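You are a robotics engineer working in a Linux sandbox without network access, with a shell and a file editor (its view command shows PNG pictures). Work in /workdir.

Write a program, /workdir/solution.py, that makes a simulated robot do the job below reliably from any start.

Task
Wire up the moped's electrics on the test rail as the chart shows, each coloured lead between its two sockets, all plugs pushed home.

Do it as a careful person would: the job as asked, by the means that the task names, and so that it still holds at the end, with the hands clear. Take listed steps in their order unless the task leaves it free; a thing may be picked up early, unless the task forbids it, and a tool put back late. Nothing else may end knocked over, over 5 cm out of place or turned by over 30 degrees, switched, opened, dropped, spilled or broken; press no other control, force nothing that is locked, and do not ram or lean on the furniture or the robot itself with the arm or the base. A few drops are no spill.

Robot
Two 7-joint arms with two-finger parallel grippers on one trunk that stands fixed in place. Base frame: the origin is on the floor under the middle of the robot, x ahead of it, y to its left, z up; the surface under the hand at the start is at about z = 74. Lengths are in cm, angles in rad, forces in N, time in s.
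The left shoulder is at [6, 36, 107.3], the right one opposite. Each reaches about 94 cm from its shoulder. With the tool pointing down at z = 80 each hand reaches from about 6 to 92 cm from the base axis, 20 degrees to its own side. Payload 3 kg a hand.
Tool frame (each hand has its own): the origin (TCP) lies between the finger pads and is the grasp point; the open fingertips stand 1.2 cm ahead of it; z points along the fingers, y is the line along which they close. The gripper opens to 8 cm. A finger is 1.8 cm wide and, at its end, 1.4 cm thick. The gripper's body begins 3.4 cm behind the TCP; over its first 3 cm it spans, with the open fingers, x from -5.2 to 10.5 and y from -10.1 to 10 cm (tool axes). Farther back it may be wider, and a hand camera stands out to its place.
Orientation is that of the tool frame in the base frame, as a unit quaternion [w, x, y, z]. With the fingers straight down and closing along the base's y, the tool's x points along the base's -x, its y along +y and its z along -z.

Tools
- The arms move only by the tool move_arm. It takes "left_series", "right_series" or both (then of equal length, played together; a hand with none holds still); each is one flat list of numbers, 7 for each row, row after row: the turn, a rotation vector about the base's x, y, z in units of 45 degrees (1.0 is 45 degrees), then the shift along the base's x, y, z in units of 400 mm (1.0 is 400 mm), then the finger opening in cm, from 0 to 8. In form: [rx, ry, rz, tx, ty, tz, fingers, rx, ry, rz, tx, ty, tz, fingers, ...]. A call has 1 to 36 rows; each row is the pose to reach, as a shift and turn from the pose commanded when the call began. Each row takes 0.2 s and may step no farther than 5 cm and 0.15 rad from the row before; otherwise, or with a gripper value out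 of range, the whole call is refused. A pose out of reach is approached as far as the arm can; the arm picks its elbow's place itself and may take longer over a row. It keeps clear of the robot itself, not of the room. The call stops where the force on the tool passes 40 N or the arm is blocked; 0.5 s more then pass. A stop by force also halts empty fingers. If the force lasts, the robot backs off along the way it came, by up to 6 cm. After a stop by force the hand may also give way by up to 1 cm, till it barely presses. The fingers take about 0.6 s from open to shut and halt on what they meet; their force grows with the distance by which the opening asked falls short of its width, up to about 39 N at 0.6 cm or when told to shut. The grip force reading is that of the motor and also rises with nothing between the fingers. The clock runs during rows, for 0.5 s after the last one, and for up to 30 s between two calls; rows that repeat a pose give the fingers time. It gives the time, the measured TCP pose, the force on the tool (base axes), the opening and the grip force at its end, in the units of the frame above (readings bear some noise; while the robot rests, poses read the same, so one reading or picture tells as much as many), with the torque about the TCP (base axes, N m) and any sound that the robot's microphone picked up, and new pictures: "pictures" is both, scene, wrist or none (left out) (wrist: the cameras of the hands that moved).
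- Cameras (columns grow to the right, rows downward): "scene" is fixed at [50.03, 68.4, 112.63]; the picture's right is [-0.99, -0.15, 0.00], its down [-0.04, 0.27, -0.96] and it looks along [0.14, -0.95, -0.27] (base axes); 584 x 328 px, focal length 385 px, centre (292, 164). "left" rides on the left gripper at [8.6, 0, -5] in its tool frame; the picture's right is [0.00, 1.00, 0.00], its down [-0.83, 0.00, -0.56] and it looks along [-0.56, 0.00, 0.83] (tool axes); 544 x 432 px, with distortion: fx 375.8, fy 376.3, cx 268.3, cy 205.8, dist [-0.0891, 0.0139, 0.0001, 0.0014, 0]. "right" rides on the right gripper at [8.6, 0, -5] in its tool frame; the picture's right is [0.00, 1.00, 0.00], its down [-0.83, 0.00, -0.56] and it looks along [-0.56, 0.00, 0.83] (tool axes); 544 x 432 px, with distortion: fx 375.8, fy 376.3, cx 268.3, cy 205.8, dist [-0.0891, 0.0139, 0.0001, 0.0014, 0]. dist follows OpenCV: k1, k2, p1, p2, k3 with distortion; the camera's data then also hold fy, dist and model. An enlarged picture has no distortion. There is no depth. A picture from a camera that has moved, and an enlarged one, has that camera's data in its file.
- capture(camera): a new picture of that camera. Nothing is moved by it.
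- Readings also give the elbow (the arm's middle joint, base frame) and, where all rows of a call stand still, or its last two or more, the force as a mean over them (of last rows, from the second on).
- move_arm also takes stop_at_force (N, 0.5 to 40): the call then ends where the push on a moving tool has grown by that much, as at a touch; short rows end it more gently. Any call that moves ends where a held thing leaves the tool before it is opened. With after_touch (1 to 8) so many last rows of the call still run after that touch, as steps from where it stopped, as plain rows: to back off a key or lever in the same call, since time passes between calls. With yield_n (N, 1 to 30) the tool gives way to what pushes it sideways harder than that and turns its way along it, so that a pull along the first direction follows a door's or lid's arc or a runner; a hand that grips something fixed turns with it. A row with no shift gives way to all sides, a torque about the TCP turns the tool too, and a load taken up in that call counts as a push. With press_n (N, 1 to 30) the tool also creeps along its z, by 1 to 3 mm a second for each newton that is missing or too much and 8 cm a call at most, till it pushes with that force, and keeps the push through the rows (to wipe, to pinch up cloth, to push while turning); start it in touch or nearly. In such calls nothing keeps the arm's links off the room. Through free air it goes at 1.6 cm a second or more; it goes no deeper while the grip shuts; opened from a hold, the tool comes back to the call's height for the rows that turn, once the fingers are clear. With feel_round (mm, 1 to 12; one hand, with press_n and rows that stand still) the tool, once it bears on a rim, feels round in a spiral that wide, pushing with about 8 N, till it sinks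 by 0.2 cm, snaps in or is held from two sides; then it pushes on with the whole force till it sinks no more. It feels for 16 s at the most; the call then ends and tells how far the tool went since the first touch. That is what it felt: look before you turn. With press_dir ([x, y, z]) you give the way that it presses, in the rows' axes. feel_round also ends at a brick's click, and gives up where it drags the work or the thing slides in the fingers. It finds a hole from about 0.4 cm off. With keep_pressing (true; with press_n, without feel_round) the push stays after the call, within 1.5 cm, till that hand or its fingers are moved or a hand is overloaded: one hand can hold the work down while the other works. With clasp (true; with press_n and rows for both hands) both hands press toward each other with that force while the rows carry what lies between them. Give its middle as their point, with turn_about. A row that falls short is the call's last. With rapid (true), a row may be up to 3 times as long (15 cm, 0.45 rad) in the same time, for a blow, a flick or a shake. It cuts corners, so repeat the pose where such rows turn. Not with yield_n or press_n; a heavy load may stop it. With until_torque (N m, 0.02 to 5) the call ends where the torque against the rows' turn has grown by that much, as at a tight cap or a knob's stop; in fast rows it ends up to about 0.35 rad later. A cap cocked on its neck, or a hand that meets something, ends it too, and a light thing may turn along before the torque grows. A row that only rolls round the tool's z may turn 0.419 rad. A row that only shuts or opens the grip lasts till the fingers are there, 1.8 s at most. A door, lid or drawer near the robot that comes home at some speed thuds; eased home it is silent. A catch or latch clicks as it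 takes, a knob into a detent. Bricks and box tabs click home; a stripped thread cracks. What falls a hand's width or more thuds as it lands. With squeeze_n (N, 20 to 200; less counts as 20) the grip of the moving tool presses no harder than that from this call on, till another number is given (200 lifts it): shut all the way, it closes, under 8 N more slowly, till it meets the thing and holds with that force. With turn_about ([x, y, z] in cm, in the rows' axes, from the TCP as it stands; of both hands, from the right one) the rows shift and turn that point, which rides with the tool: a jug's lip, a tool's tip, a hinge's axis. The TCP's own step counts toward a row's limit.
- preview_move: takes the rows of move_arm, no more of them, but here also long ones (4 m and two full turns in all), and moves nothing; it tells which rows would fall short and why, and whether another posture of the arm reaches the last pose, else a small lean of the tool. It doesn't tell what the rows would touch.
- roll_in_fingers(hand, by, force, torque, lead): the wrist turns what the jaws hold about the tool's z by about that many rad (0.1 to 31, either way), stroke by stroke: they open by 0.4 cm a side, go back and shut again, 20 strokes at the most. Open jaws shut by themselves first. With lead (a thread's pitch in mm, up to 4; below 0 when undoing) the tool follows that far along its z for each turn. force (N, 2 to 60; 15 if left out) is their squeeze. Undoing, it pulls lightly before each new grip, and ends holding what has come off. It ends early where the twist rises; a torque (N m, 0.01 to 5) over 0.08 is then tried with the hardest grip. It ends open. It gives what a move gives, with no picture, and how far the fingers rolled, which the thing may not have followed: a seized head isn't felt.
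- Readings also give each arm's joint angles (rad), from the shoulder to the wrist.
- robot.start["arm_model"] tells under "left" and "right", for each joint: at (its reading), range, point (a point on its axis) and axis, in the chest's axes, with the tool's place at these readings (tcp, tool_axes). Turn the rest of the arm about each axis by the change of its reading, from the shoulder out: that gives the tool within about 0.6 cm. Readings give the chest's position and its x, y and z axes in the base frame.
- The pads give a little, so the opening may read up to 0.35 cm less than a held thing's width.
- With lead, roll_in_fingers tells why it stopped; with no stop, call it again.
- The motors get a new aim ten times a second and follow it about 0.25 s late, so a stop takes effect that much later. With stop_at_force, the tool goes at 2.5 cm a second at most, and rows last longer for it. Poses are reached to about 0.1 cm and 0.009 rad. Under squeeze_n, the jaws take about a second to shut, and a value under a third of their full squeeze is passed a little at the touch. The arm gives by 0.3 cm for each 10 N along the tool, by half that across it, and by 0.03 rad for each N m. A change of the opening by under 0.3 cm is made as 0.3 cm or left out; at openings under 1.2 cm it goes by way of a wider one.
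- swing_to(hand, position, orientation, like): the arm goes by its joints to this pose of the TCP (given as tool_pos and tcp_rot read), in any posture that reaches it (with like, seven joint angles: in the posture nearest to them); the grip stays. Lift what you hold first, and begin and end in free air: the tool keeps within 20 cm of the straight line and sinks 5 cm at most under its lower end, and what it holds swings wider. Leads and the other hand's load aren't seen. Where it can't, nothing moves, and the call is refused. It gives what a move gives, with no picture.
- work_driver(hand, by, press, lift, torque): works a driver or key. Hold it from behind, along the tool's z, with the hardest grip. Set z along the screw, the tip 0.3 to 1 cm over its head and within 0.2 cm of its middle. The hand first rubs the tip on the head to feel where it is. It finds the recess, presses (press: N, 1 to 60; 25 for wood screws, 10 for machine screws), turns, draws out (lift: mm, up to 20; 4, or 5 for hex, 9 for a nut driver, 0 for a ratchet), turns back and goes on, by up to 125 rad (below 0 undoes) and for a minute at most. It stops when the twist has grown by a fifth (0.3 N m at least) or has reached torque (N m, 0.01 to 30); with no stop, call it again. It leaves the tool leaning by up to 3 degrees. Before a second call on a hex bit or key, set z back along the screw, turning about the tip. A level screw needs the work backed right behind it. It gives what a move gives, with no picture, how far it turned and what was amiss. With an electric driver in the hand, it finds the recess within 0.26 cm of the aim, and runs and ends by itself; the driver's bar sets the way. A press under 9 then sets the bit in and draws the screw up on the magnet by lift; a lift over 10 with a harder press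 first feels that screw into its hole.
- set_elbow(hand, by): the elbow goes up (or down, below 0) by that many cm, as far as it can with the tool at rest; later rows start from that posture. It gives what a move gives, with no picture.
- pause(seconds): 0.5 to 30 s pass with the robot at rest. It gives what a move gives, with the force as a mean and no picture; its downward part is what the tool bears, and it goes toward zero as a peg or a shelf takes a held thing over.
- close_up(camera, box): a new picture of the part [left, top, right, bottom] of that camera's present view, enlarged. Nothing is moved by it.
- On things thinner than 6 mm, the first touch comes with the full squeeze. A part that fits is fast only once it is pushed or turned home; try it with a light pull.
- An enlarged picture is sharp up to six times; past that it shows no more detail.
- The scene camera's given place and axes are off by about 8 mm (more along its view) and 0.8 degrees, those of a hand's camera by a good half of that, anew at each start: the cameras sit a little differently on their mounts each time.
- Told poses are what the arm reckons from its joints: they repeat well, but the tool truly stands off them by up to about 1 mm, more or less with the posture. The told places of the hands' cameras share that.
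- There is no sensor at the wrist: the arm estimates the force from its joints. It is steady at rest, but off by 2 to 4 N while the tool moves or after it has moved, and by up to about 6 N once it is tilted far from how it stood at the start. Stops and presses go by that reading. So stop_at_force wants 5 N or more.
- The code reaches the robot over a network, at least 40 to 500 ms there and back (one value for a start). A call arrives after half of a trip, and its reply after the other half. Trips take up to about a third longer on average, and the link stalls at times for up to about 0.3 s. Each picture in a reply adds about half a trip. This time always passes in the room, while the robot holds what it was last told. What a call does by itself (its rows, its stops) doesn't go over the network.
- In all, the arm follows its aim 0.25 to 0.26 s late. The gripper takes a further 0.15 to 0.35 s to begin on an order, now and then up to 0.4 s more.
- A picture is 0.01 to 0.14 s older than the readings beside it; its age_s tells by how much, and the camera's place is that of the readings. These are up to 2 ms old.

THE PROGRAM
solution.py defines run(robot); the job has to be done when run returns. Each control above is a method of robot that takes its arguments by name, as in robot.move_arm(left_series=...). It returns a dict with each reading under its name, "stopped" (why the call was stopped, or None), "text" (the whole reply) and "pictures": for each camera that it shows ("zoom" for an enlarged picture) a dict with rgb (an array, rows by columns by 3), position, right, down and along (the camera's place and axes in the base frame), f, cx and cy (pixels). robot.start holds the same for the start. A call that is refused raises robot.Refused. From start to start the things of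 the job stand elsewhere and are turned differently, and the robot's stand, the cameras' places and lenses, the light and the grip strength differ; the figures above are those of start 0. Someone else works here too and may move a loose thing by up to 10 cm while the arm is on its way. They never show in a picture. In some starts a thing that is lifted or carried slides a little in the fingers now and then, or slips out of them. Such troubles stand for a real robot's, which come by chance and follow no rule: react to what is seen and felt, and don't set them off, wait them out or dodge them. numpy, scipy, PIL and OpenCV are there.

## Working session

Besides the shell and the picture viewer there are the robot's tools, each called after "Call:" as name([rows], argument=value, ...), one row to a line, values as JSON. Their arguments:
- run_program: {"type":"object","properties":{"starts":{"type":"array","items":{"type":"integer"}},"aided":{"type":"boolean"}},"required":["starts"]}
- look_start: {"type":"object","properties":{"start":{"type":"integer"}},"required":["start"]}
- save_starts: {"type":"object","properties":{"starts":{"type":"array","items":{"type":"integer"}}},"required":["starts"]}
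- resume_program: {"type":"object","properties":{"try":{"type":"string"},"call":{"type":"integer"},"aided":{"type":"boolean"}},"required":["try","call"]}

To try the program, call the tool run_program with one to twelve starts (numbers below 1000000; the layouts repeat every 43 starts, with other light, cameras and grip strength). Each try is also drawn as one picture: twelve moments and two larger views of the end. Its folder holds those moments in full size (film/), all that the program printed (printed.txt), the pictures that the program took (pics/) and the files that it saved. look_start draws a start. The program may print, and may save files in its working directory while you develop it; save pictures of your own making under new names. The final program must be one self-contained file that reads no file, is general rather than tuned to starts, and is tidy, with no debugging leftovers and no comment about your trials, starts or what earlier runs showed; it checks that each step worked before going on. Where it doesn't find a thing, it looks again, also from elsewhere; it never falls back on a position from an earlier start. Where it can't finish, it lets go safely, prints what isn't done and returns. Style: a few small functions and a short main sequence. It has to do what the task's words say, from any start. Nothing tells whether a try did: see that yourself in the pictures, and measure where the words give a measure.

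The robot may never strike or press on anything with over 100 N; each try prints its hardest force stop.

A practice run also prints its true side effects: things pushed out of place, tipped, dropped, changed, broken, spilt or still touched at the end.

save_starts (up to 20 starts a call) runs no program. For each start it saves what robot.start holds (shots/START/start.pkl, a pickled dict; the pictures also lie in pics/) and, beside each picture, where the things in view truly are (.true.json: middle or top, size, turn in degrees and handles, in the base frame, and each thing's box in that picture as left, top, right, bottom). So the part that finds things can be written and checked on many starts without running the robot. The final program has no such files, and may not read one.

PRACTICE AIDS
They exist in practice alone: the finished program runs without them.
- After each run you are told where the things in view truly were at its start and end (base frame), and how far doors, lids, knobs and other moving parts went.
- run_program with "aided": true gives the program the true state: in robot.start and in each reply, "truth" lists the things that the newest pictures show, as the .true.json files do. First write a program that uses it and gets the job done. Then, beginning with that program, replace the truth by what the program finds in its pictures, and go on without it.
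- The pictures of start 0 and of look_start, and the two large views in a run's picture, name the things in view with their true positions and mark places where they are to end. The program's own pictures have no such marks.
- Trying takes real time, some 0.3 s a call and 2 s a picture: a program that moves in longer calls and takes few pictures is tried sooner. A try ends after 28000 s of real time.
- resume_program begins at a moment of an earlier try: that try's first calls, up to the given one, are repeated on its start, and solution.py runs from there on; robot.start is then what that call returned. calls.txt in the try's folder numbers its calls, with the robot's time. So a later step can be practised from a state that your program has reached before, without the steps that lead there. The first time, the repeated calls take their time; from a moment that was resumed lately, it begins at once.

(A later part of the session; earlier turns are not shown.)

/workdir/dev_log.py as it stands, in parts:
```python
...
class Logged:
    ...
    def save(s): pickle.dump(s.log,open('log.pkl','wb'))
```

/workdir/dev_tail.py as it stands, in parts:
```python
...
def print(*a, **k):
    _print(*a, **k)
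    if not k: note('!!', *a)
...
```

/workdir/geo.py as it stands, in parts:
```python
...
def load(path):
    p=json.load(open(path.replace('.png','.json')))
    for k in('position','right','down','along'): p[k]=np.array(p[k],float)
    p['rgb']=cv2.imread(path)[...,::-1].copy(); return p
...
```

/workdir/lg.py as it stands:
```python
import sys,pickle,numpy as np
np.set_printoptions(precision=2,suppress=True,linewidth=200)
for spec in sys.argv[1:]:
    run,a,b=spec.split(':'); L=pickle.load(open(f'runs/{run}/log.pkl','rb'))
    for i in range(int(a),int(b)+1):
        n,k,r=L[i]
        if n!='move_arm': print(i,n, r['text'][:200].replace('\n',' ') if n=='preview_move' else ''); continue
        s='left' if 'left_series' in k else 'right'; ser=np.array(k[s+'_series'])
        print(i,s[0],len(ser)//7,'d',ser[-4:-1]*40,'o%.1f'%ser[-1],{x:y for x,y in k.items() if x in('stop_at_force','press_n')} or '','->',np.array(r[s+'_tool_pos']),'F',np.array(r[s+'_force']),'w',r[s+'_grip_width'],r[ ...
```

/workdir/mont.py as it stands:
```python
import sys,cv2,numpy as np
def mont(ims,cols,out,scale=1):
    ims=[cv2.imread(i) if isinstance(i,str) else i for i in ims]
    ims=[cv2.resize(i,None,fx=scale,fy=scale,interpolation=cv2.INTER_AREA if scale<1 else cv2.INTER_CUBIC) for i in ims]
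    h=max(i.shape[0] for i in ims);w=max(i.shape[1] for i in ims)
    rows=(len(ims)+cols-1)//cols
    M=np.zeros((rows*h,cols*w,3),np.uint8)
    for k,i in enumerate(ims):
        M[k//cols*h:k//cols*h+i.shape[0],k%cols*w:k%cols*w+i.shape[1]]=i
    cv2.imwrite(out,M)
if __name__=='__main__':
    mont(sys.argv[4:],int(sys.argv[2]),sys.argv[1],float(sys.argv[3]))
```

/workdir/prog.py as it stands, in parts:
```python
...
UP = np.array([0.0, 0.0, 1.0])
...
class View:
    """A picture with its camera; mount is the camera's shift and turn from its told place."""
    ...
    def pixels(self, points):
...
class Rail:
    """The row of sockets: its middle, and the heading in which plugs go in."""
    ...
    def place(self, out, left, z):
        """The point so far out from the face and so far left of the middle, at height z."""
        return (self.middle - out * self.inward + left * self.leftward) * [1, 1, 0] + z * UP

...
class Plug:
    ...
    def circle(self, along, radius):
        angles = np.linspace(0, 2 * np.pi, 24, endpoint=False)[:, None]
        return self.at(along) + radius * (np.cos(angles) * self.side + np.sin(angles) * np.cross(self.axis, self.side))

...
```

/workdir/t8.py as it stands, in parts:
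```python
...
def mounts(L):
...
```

View /workdir/tmp/a.png

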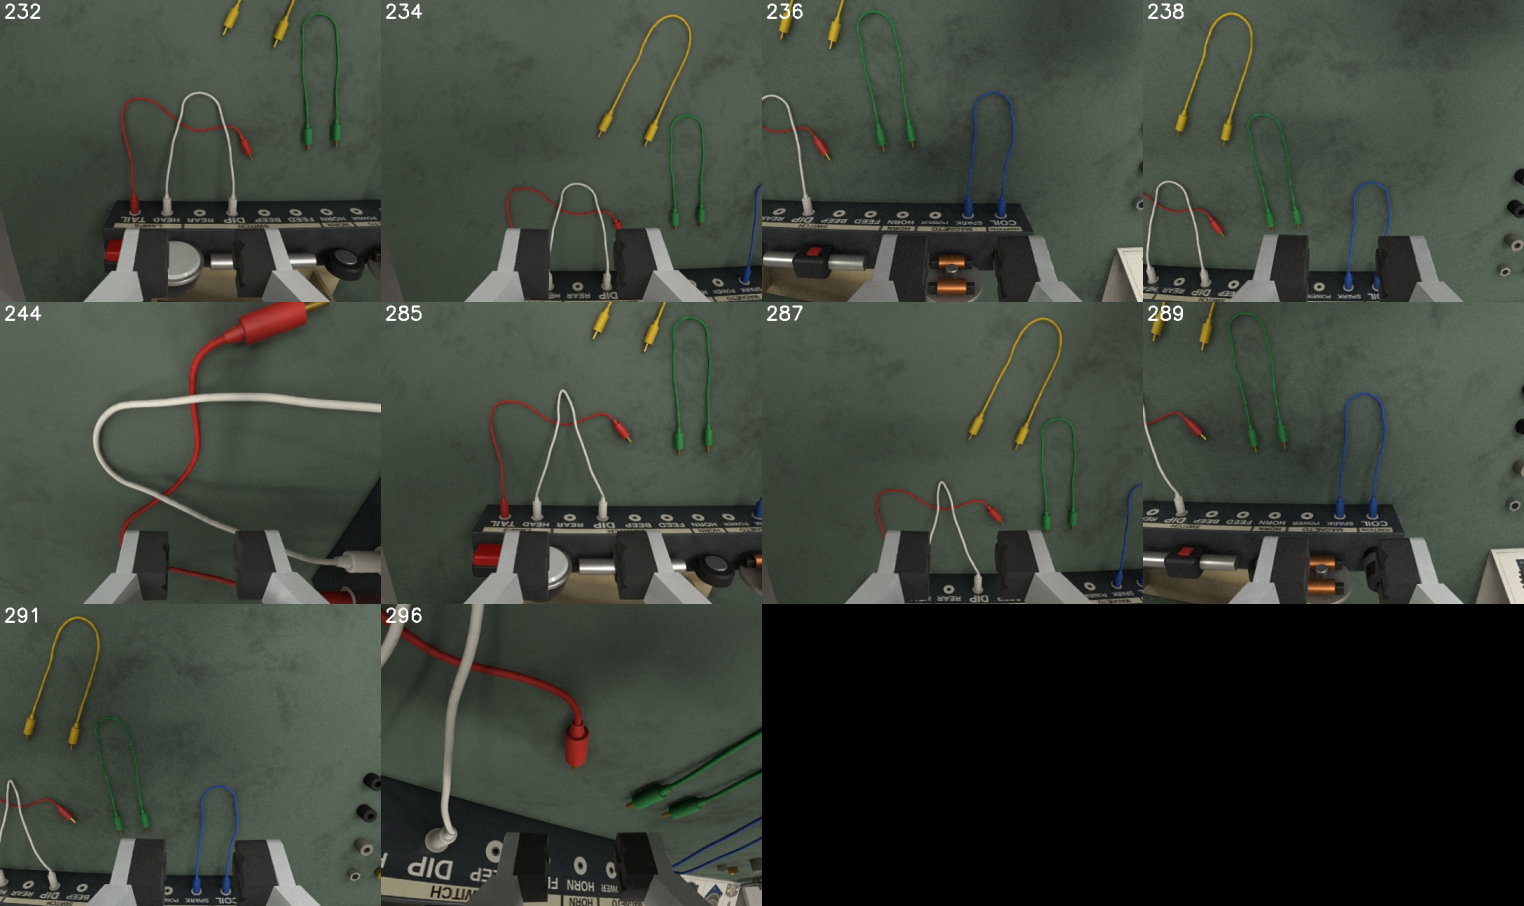

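```bash
cd /workdir && J=1 python3 lg.py 020_start30:453:545 | grep -v -E "preview" | cut -c1-170 | sed "s/'stop_at_force'/saf/; s/'press_n'/P/" | tr -s ' ' | grep -B3 -A1 STOP | cut -c1-140 | head -50; awk -F'[][ ]' '$2>450' runs/020_start30/notes.txt | cut -c1-130 | head -40
```

```text
470 close_up 
471 r 2 d [ 0.01 -5.22 0.01] o2.4 -> [ 71.68 -18.08 87.89] F [-0.9 -0.2 1.5] w 2.38 0.1 [ 0.2 0.6 0.1 1.7 -0.1 0.8 0.3]
472 close_up 
473 r 3 d [ 0.87 -0.01 -5.53] o2.4 -> [ 72.47 -18.16 83.96] F [-4.8 -0.8 2.1] w 2.38 0.1 STOP [ 0.3 0.6 -0. 1.9 -0.2 0.3 0.5]
474 r 1 d [0. 0. 0.] o4.5 -> [ 72.47 -18.16 83.96] F [-2.7 -0.3 1.4] w 4.46 0.0 [ 0.3 0.6 -0. 1.9 -0.2 0.3 0.5]
--
504 close_up 
505 r 2 d [ 0.01 -5.24 0.03] o2.4 -> [ 71.66 -18.03 87.85] F [-1.4 1.3 1.2] w 2.38 0.0 [ 0.2 0.6 0.1 1.7 -0.1 0.8 0.3]
506 close_up 
507 r 3 d [ 0.88 -0.03 -5.51] o2.4 -> [ 72.45 -18.11 83.93] F [-1.6 -0.9 1.2] w 2.38 0.0 STOP [ 0.3 0.6 -0. 1.9 -0.2 0.3 0.5]
508 r 1 d [0. 0. 0.] o4.5 -> [ 72.45 -18.11 83.94] F [-1.4 -0.9 1.2] w 4.46 0.0 [ 0.3 0.6 -0. 1.9 -0.2 0.3 0.5]
--
538 close_up 
539 r 2 d [-0.02 -5.25 0.03] o2.4 -> [ 71.7 -18.09 87.91] F [-1.5 0.5 0.1] w 2.38 0.0 [ 0.2 0.6 0.1 1.7 -0.1 0.8 0.3]
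540 close_up 
541 r 3 d [ 0.87 -0.01 -5.54] o2.4 -> [ 72.47 -18.11 83.74] F [-3.9 -1. 1.7] w 2.38 0.0 STOP [ 0.3 0.6 -0. 1.9 -0.2 0.3 0.4]
542 r 1 d [0. 0. 0.] o4.5 -> [ 72.45 -18.13 83.76] F [-6. -1.3 2. ] w 4.46 0.1 [ 0.3 0.6 -0. 1.9 -0.2 0.3 0.4]
[452 706s] find_gap  -> -0.04 4
[456 714s] find_gap  -> 0.00 5
[458 716s] find_gap  -> 0.20 6
[462 722s] close_on  -> None w 1.19 dz -0.00
[465 727s] press moved 0.43 snap False,False
[469 732s] find_gap  -> -0.04 6
[471 734s] find_gap  -> -0.02 7
[473 735s] find_gap  -> 0.12 8
[474 737s]    STOP stopped in row 3 (right hand): the force on the tool passed its limit at 67 N (the readings are from after the
[474 737s] !! Setback: the right hand did not get to its place (stopped in row 3 (right hand): the force on the tool passed its li
[478 743s] find_gap  -> -0.02 9
[486 752s] --- step 17 [0, 1, 2, 3, 4, 5, 6, 7, 8, 9]
[489 757s] find_gap  -> -0.02 0
[491 758s] find_gap  -> -0.02 1
[493 760s] find_gap  -> -0.02 2
[495 761s] find_gap  -> 0.00 3
[497 762s] find_gap  -> -0.04 4
[501 772s] find_gap  -> 0.00 5
[503 774s] find_gap  -> -0.08 6
[505 775s] find_gap  -> -0.02 7
[507 776s] find_gap  -> 0.12 8
[508 778s]    STOP stopped in row 3 (right hand): the force on the tool passed its limit at 62 N (the readings are from after the
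[508 778s] !! Setback: the right hand did not get to its place (stopped in row 3 (right hand): the force on the tool passed its li
[512 784s] find_gap  -> 0.00 9
[520 792s] --- step 18 [0, 1, 2, 3, 4, 5, 6, 7, 8, 9]
[523 798s] find_gap  -> -0.02 0
[525 799s] find_gap  -> -0.02 1
[527 800s] find_gap  -> -0.02 2
[529 802s] find_gap  -> 0.02 3
[531 803s] find_gap  -> -0.02 4
[535 812s] find_gap  -> 0.00 5
[537 813s] find_gap  -> -0.06 6
[539 816s] find_gap  -> -0.02 7
[541 817s] find_gap  -> 0.12 8
[542 818s]    STOP stopped in row 3 (right hand): the force on the tool passed its limit at 48 N (the readings are from after the
[542 818s] !! Setback: the right hand did not get to its place (stopped in row 3 (right hand): the force on the tool passed its li
[546 825s] find_gap  -> -0.02 9
[554 836s] --- step 19 [0, 1, 2, 3, 4, 5, 6, 7, 8, 9]
[557 842s] find_gap  -> -0.04 0
[559 843s] find_gap  -> 0.00 1
```

```bash
cd /workdir && grep -h find_gap runs/020_*/notes.txt runs/019_*/notes.txt | awk '{print $5}' | sort -n | uniq -c | tr -s ' \n' ' '; echo; python3 - <<'E'
import json,glob
for f in sorted(glob.glob('shots/0/pics/*scene.true.json')):
    d=json.load(open(f))
    for t in (d if isinstance(d,list) else d.get('things',d)):
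        s=json.dumps(t)
        if 'plug' not in s and 'lead' not in s: print(s[:230])
E
python3 - <<'E'
from PIL import Image
im=Image.open('/workdir/shots/0/pics/000_scene.png'); print(im.size)
im.crop((60,100,330,300)).resize((1350,1000),Image.LANCZOS).save('/workdir/tmp/a.png')
E
```

```text
 2 -0.10 2 -0.08 13 -0.06 39 -0.04 135 -0.02 163 0.00 7 None 50 0.02 17 0.04 3 0.06 4 0.08 2 0.10 3 0.12 2 0.20 1 0.26 2 0.48 1 0.52 1 0.54 
{"name": "wiring chart", "centre": [93.2, -5.7, 95.8], "size": [42.0, 14.0, 43.6], "yaw": -94.0, "tilt": 0, "foot_top_z": [74.0, 117.6], "box": [26, 16, 212, 288]}
(584, 328)
```

```bash
cd /workdir && ls runs/020_start30/ runs/020_start30/film | head -40 | tr '\n' ' '; grep -E "find_gap  -> (0.06|0.08|0.10|0.12)" runs/020_*/notes.txt runs/019_*/notes.txt | cut -c1-90; python3 - <<'E'
from PIL import Image
import glob
f=sorted(glob.glob('/workdir/runs/020_start30/film/*'))
print(f[-3:])
im=Image.open(f[-1]); print(im.size)
E
```

```text
runs/020_start30/: bench.pkl calls.txt film film.png log.pkl notes.txt pics printed.txt solution.py  runs/020_start30/film: 00_0s.png 01_37s.png 02_71s.png 03_115s.png 04_168s.png 05_209s.png 06_295s.png 07_365s.png 08_507s.png 09_698s.png 10_775s.png 11_867s.png runs/020_start24/notes.txt:[1380 2378s] find_gap  -> 0.06 8
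runs/020_start28/notes.txt:[264 426s] find_gap  -> 0.08 1
runs/020_start28/notes.txt:[559 948s] find_gap  -> 0.06 1
runs/020_start30/notes.txt:[473 735s] find_gap  -> 0.12 8
runs/020_start30/notes.txt:[507 776s] find_gap  -> 0.12 8
runs/020_start30/notes.txt:[541 817s] find_gap  -> 0.12 8
runs/020_start30/notes.txt:[575 861s] find_gap  -> 0.10 8
runs/020_start31/notes.txt:[416 640s] find_gap  -> 0.08 7
runs/020_start31/notes.txt:[436 668s] find_gap  -> 0.08 7
runs/019_start3/notes.txt:[448 812s] find_gap  -> 0.08 4
runs/019_start3/notes.txt:[520 922s] find_gap  -> 0.06 4
runs/019_start7/notes.txt:[110 164s] find_gap  -> 0.10 1
['/workdir/runs/020_start30/film/09_698s.png', '/workdir/runs/020_start30/film/10_775s.png', '/workdir/runs/020_start30/film/11_867s.png']
(640, 400)
```

View /workdir/shots/0/pics/000_scene.png

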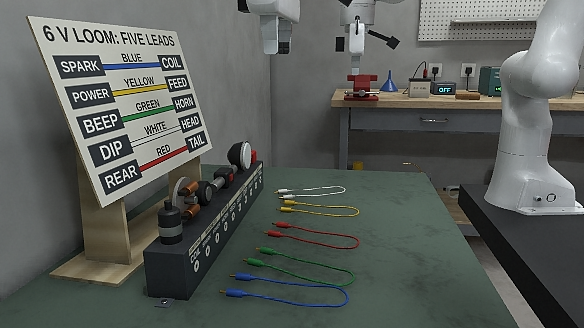

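```bash
cd /workdir && cat > t19.py <<'E'
from prog import *
import pickle,t8,sys
from mont import mont
L=pickle.load(open('runs/020_start30/log.pkl','rb')); M=t8.mounts(L); rail=Rail(M['right'][0].middle,M['right'][0].yaw); print(rail.middle,rail.sockets[8])
ims=[]
c=[i for i,(n,k,r) in enumerate(L) if n=='capture' and k['camera']=='right'][:8]
for i in c[3:7]:
    v=View(L[i][2]['pictures']['right'],M['right'][1]); im=cv2.resize(v.rgb,None,fx=3,fy=3,interpolation=cv2.INTER_CUBIC)
    print(i,v.eye.round(1))
    ctr=rail.place(-1.7,-17,86.5)
    a=np.linspace(0,6.3,40)[:,None]
    for q in v.pixels(ctr+3.6*(np.cos(a)*UP+np.sin(a)*rail.leftward)): cv2.circle(im,tuple(((q+.5)*3).round().astype(int)),2,(255,0,255),-1)
    for q in v.pixels(np.array([rail.place(0,l,82) for l in np.arange(-26,0,1.)])): cv2.circle(im,tuple(((q+.5)*3).round().astype(int)),2,(0,255,255),-1)
    x,y=((v.pixels(ctr)+.5)*3).astype(int); x=np.clip(x,350,1632-350); y=np.clip(y,300,1296-300)
    ims.append(im[y-300:y+300,x-350:x+350])
mont(ims,2,'tmp/a.png',0.8)
E
python3 t19.py
```

```text
[74.48  0.09 77.95] [ 74.5  -18.11  77.95]
25 [58.3 -2.7 91.9]
27 [ 57.3 -13.6  88.2]
29 [ 52.  -15.5 115. ]
31 [ 36.9 -15.5 115. ]
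```

View /workdir/tmp/a.png

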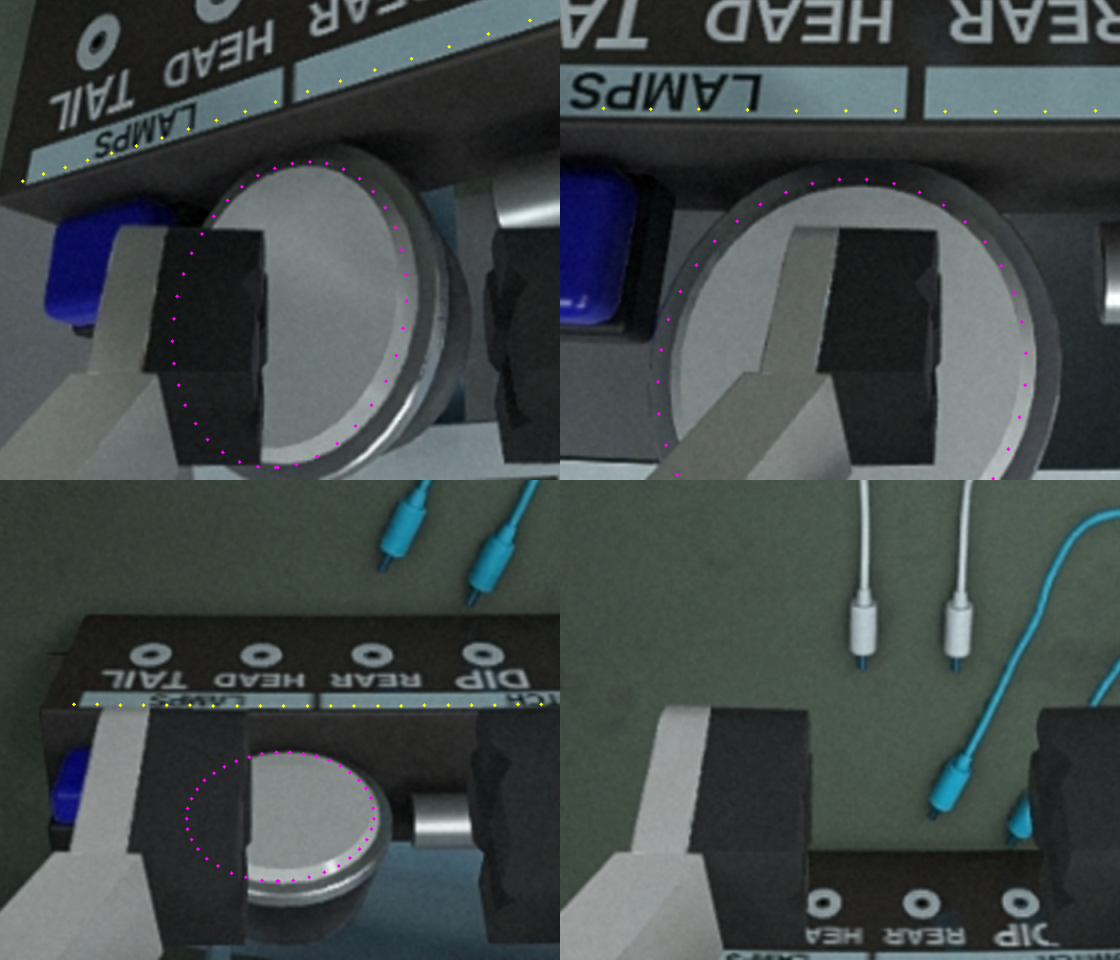

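```bash
cd /workdir && python3 - <<'E'
import re,glob,numpy as np,collections
D=collections.defaultdict(list)
for f in glob.glob('runs/020_*/notes.txt')+glob.glob('runs/019_*/notes.txt'):
    for l in open(f):
        m=re.search(r'insert \((\w+) (\w+) (\d)\) -> None \[\s*(\S+)',l)
        if m: D[int(m[3])].append(float(m[4]))
for s in sorted(D): print(s,np.sort(D[s])[::-1][:12],np.median(D[s]))
E
grep -E "^\[(67[0-9]|68[0-9]|69[0-9]|70[0-9]) " runs/020_start29/notes.txt | cut -c1-110;  grep -E "^\[(11[0-9]|12[0-9]) " runs/020_start24/notes.txt | cut -c1-110
```

```text
0 [0.52 0.46 0.25 0.18 0.09 0.09 0.09 0.08 0.07 0.06 0.06 0.05] 0.06
1 [0.46 0.45 0.43 0.41 0.36 0.36 0.32 0.27 0.26 0.16 0.11 0.08] 0.095
2 [0.51 0.45 0.42 0.41 0.4  0.31 0.3  0.29 0.28 0.26 0.18 0.16] 0.22
3 [ 0.46  0.36  0.34  0.16  0.13  0.12  0.1   0.09  0.07 -0.01 -0.02 -0.03] -0.015
4 [0.4  0.38 0.32 0.19 0.17 0.14 0.14 0.11 0.1  0.09 0.07 0.05] 0.08
5 [0.49 0.46 0.38 0.38 0.38 0.3  0.25 0.24 0.22 0.22 0.12 0.12] 0.16999999999999998
6 [0.51 0.49 0.48 0.43 0.39 0.36 0.29 0.29 0.29 0.28 0.26 0.25] 0.27
7 [0.28 0.24 0.22 0.2  0.18 0.16 0.15 0.14 0.1  0.07 0.06 0.06] 0.065
8 [0.36 0.34 0.34 0.32 0.31 0.24 0.22 0.22 0.22 0.2  0.2  0.18] 0.2
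9 [0.49 0.43 0.36 0.3  0.28 0.28 0.25 0.24 0.21 0.2  0.15 0.15] 0.15
[674 1096s] find_held_plug  -> red(70.4,-17.9,-0d,p2.3,m1.00) [-0.2   0.1  -0.01]
[678 1103s] press moved 0.20 snap False,False
[681 1107s] press moved 0.00 snap False,False
[681 1107s] insert (right red 7) -> None [-0.04 -0.05 -0.02] F[-11.5   0.2  -7. ]
[685 1113s] find_gap  -> 0.20 7
[689 1119s] close_on  -> None w 1.2 dz -0.04
[692 1123s] press moved 0.25 snap False,True
[696 1129s] find_gap  -> 0.00 7
[704 1137s] --- step 23 [0, 1, 2, 3, 5, 6, 7, 8, 9]
[704 1137s] next_lead  -> (yellow False) 
[704 1137s] next_plug  -> (yellow(71.8,-4.1,6d,p0.0,m0.88) 4) 
[704 1137s] plan_grip  -> None 
[704 1137s] plan_pinch  -> ([56.78  1.05 75.2 ] 15.05 -0.99 2.40) 
[111 160s] press moved 0.00 snap False,False
[111 160s] insert (left blue 1) -> None [ 0.43  0.01 -0.46] F[-12.7  -2.   -3.3]
[115 165s] find_gap  -> 0.26 1
[119 172s] close_on  -> None w 1.16 dz 0.02
[122 176s] press moved 0.48 snap False,True
[126 182s] find_gap  -> -0.06 1
```

```bash
cd /workdir && cat bv.py | head -30; awk -F'[][ ]' '$2<232' runs/020_start30/notes.txt | grep -v -E "find_|press|close_on|swing|preview" | cut -c1-100 | sed 's/ [0-9]*s\]/]/' | tr -s ' ' | tr '\n' ' '; python3 bv.py 4 0.65 020_start30:0:8
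```

```text
"""bv.py cols scale run[:steps]... : plan pictures of the benches of a run"""
import sys,pickle,time
from prog import *
from mont import mont
COL=dict(blue=(255,120,40),green=(0,220,0),red=(0,0,255),yellow=(0,220,255),white=(255,255,255))
def photo(b):
    im=np.choose(b.source[...,None],[cv2.remap(v.rgb,v.pixels(b.points).astype(np.float32),None,cv2.INTER_LINEAR) for v in b.views])[...,::-1]
    return np.clip(im*(95/np.median(im[...,1])),0,255).astype(np.uint8)
def draw(b,text='',masks=False):
    im=np.ascontiguousarray(photo(b))
    if masks:
        im//=3
        for c in COL: im[b.masks[c]]=COL[c]
    im=np.ascontiguousarray(np.r_[im,np.zeros((10,im.shape[1],3),np.uint8)])
    for k in range(10):
        c=[c for c in WIRING if k in WIRING[c]][0]; cv2.circle(im,(int(b.cells(b.rail.sockets[k])[1]),im.shape[0]-5),4,COL[c],-1 if k in b.filled else 1)
    im=np.ascontiguousarray(im[::-1,::-1]); cv2.putText(im,text,(3,im.shape[0]-6),0,0.7,(255,255,255),2); im[:,-2:]=0
    return im
def benches(run):
    return [(i,Bench([View(*p) for p in P],Rail(mid,yaw),f)) for i,P,m,mid,yaw,f in pickle.load(open(f'runs/{run}/bench.pkl','rb'))]
if __name__=='__main__':
    ims=[]
    for spec in sys.argv[3:]:
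        run,*r=spec.split(':'); B=pickle.load(open(f'runs/{run}/bench.pkl','rb'))
        for n,(i,P,m,mid,yaw,f) in list(enumerate(B))[slice(*[int(x) for x in r[:2]]) if r else slice(None)]:
            ims.append(draw(Bench([View(*p) for p in P],Rail(mid,yaw),f),f'{run[9:]}/{n}',len(r)>2))
    mont(ims,int(sys.argv[1]),'tmp/a.png',float(sys.argv[2])); print(len(ims))
[36] --- step 0 [] [36] next_lead -> (blue False)  [36] next_plug -> (blue(71.4,23.4,10d,p0.0,m0.93) 1)  [36] plan_grip -> None  [36] plan_pinch -> ([53.36 24.19 75.2 ] 20.00 1.17 2.40)  [50] set_down (left [31.04 12.38 74.4 ] 75.20) -> None  [58] --- step 1 [] [58] next_lead -> (blue False)  [58] next_plug -> (blue(46.0,22.3,33d,p0.0,m0.91) 0)  [58] plan_grip -> (0.57 2.40)  [78] insert (left blue 0) -> None [0.25 0.04 0.08] F[-9.7 -0.3 -1.6] [92] --- step 2 [0] [92] next_lead -> (blue False)  [92] next_plug -> (blue(49.7,11.9,-100d,p0.0,m0.92) 1)  [92] plan_grip -> (-1.74 2.40)  [112] insert (left blue 1) -> None [0.02 0.08 0.01] F[-13.2 0. -0.2] [124] --- step 3 [0, 1] [124] next_lead -> (yellow True)  [124] plan_pinch -> ([54.63 -5.28 75.2 ] 20.15 -0.81 2.40)  [138] set_down (right [31.06 -1.72 74.4 ] 75.20) -> None  [146] --- step 4 [0, 1] [146] next_lead -> (white False)  [146] next_plug -> (white(59.9,-11.2,-1d,p0.0,m0.86) 6)  [146] plan_grip -> (-0.02 2.40)  [165] insert (right white 6) -> None [ 0.2 -0.06 0.02] F[-13.1 -0.4 2. ] [177] --- step 5 [0, 1, 6] [177] next_lead -> (white False)  [177] next_plug -> (white(61.1,-17.6,-57d,p0.0,m0.89) 8)  [177] plan_grip -> (-1.00 2.40)  [196] insert (right white 8) -> None [-0.02 -0.05 0.07] F[-13.5 -0.1 0.6] [208] --- step 6 [0, 1, 6, 8] [208] next_lead -> (red False)  [208] next_plug -> (red(69.0,1.8,-36d,p0.0,m0.92) 9)  [208] plan_grip -> (-0.42 2.82)  [227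] insert (right red 9) -> None [-0.2 -0.04 0.07] F[-11.8 -2.2 -2.6] 8
```

View /workdir/tmp/a.png

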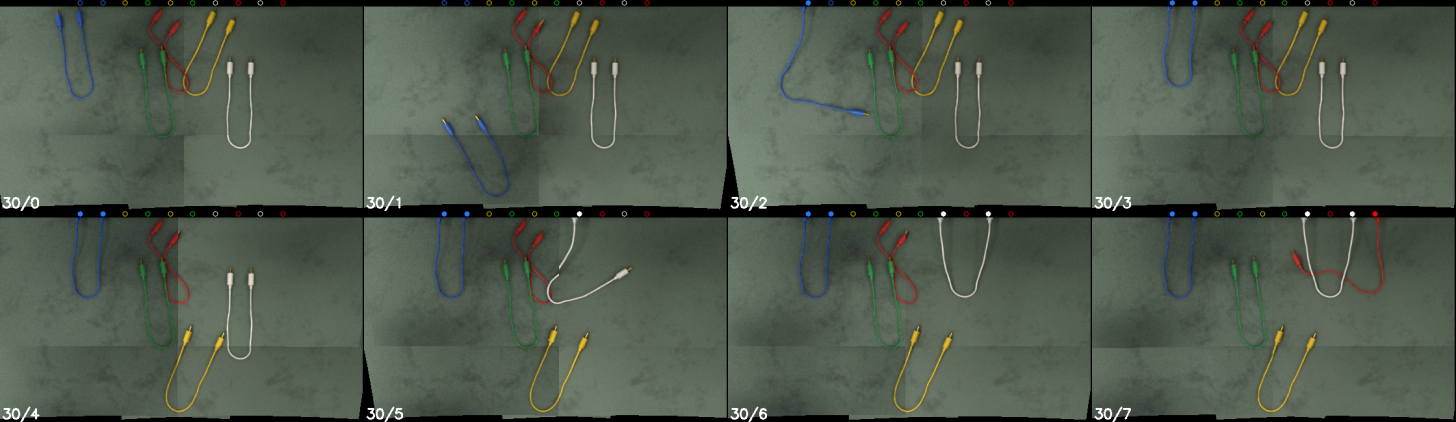

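```bash
cd /workdir && cat > t20.py <<'E'
import pickle,glob,sys,numpy as np
R=[]
for d in sorted(sum([glob.glob(f'runs/{p}*') for p in sys.argv[1:]],[])):
    L=pickle.load(open(d+'/log.pkl','rb'))
    for i,(n,k,r) in enumerate(L):
        if 'press_n' in k and L[i-1][1].get('stop_at_force')==12:
            s='left' if 'left_series' in k else 'right'; x=[L[i+j][2][s+'_tool_pos'][0] for j in(-2,-1,0)]
            home=x[0]+40*L[i-1][1][s+'_series'][-4]; sn='snap' in r['text'] or 'snap' in L[i-1][2]['text']
            R.append((home-x[1],home-x[2],sn))
            if not sn: print(d[5:],i,'%.2f %.2f'%R[-1][:2],end=' | ')
R=np.array(R); print(); print(np.histogram(R[R[:,2]>0,0],np.arange(-.2,1.7,.1))[0])
E
python3 t20.py 019 020
```

```text
019_start8 82 1.46 1.45 | 019_start8 89 1.46 1.45 | 019_start8 211 1.20 1.20 | 019_start8 218 1.31 1.30 | 019_start8 225 1.32 1.31 | 019_start8 349 1.46 1.45 | 019_start8 356 1.33 1.31 | 019_start8 363 1.40 1.39 | 020_start24 106 1.14 0.31 | 020_start27 139 1.41 1.18 | 020_start27 146 1.27 1.15 | 020_start27 153 1.37 0.87 | 020_start28 137 1.24 1.18 | 020_start28 144 1.41 1.36 | 020_start28 151 1.26 0.91 | 020_start28 244 1.20 1.19 | 020_start28 251 1.38 1.36 | 020_start28 433 1.48 1.46 | 020_start28 440 1.50 0.82 | 020_start28 450 1.38 1.36 | 020_start29 429 1.02 0.28 | 020_start29 543 0.60 0.01 | 020_start29 575 1.16 0.83 | 020_start29 585 1.30 0.73 | 020_start29 676 0.44 0.25 | 020_start31 315 0.43 0.16 | 020_start31 348 0.92 -0.00 | 
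[ 0  0  0  4 29 40 43 31 18  8  1  0  4  5  8  2  1  1]
```

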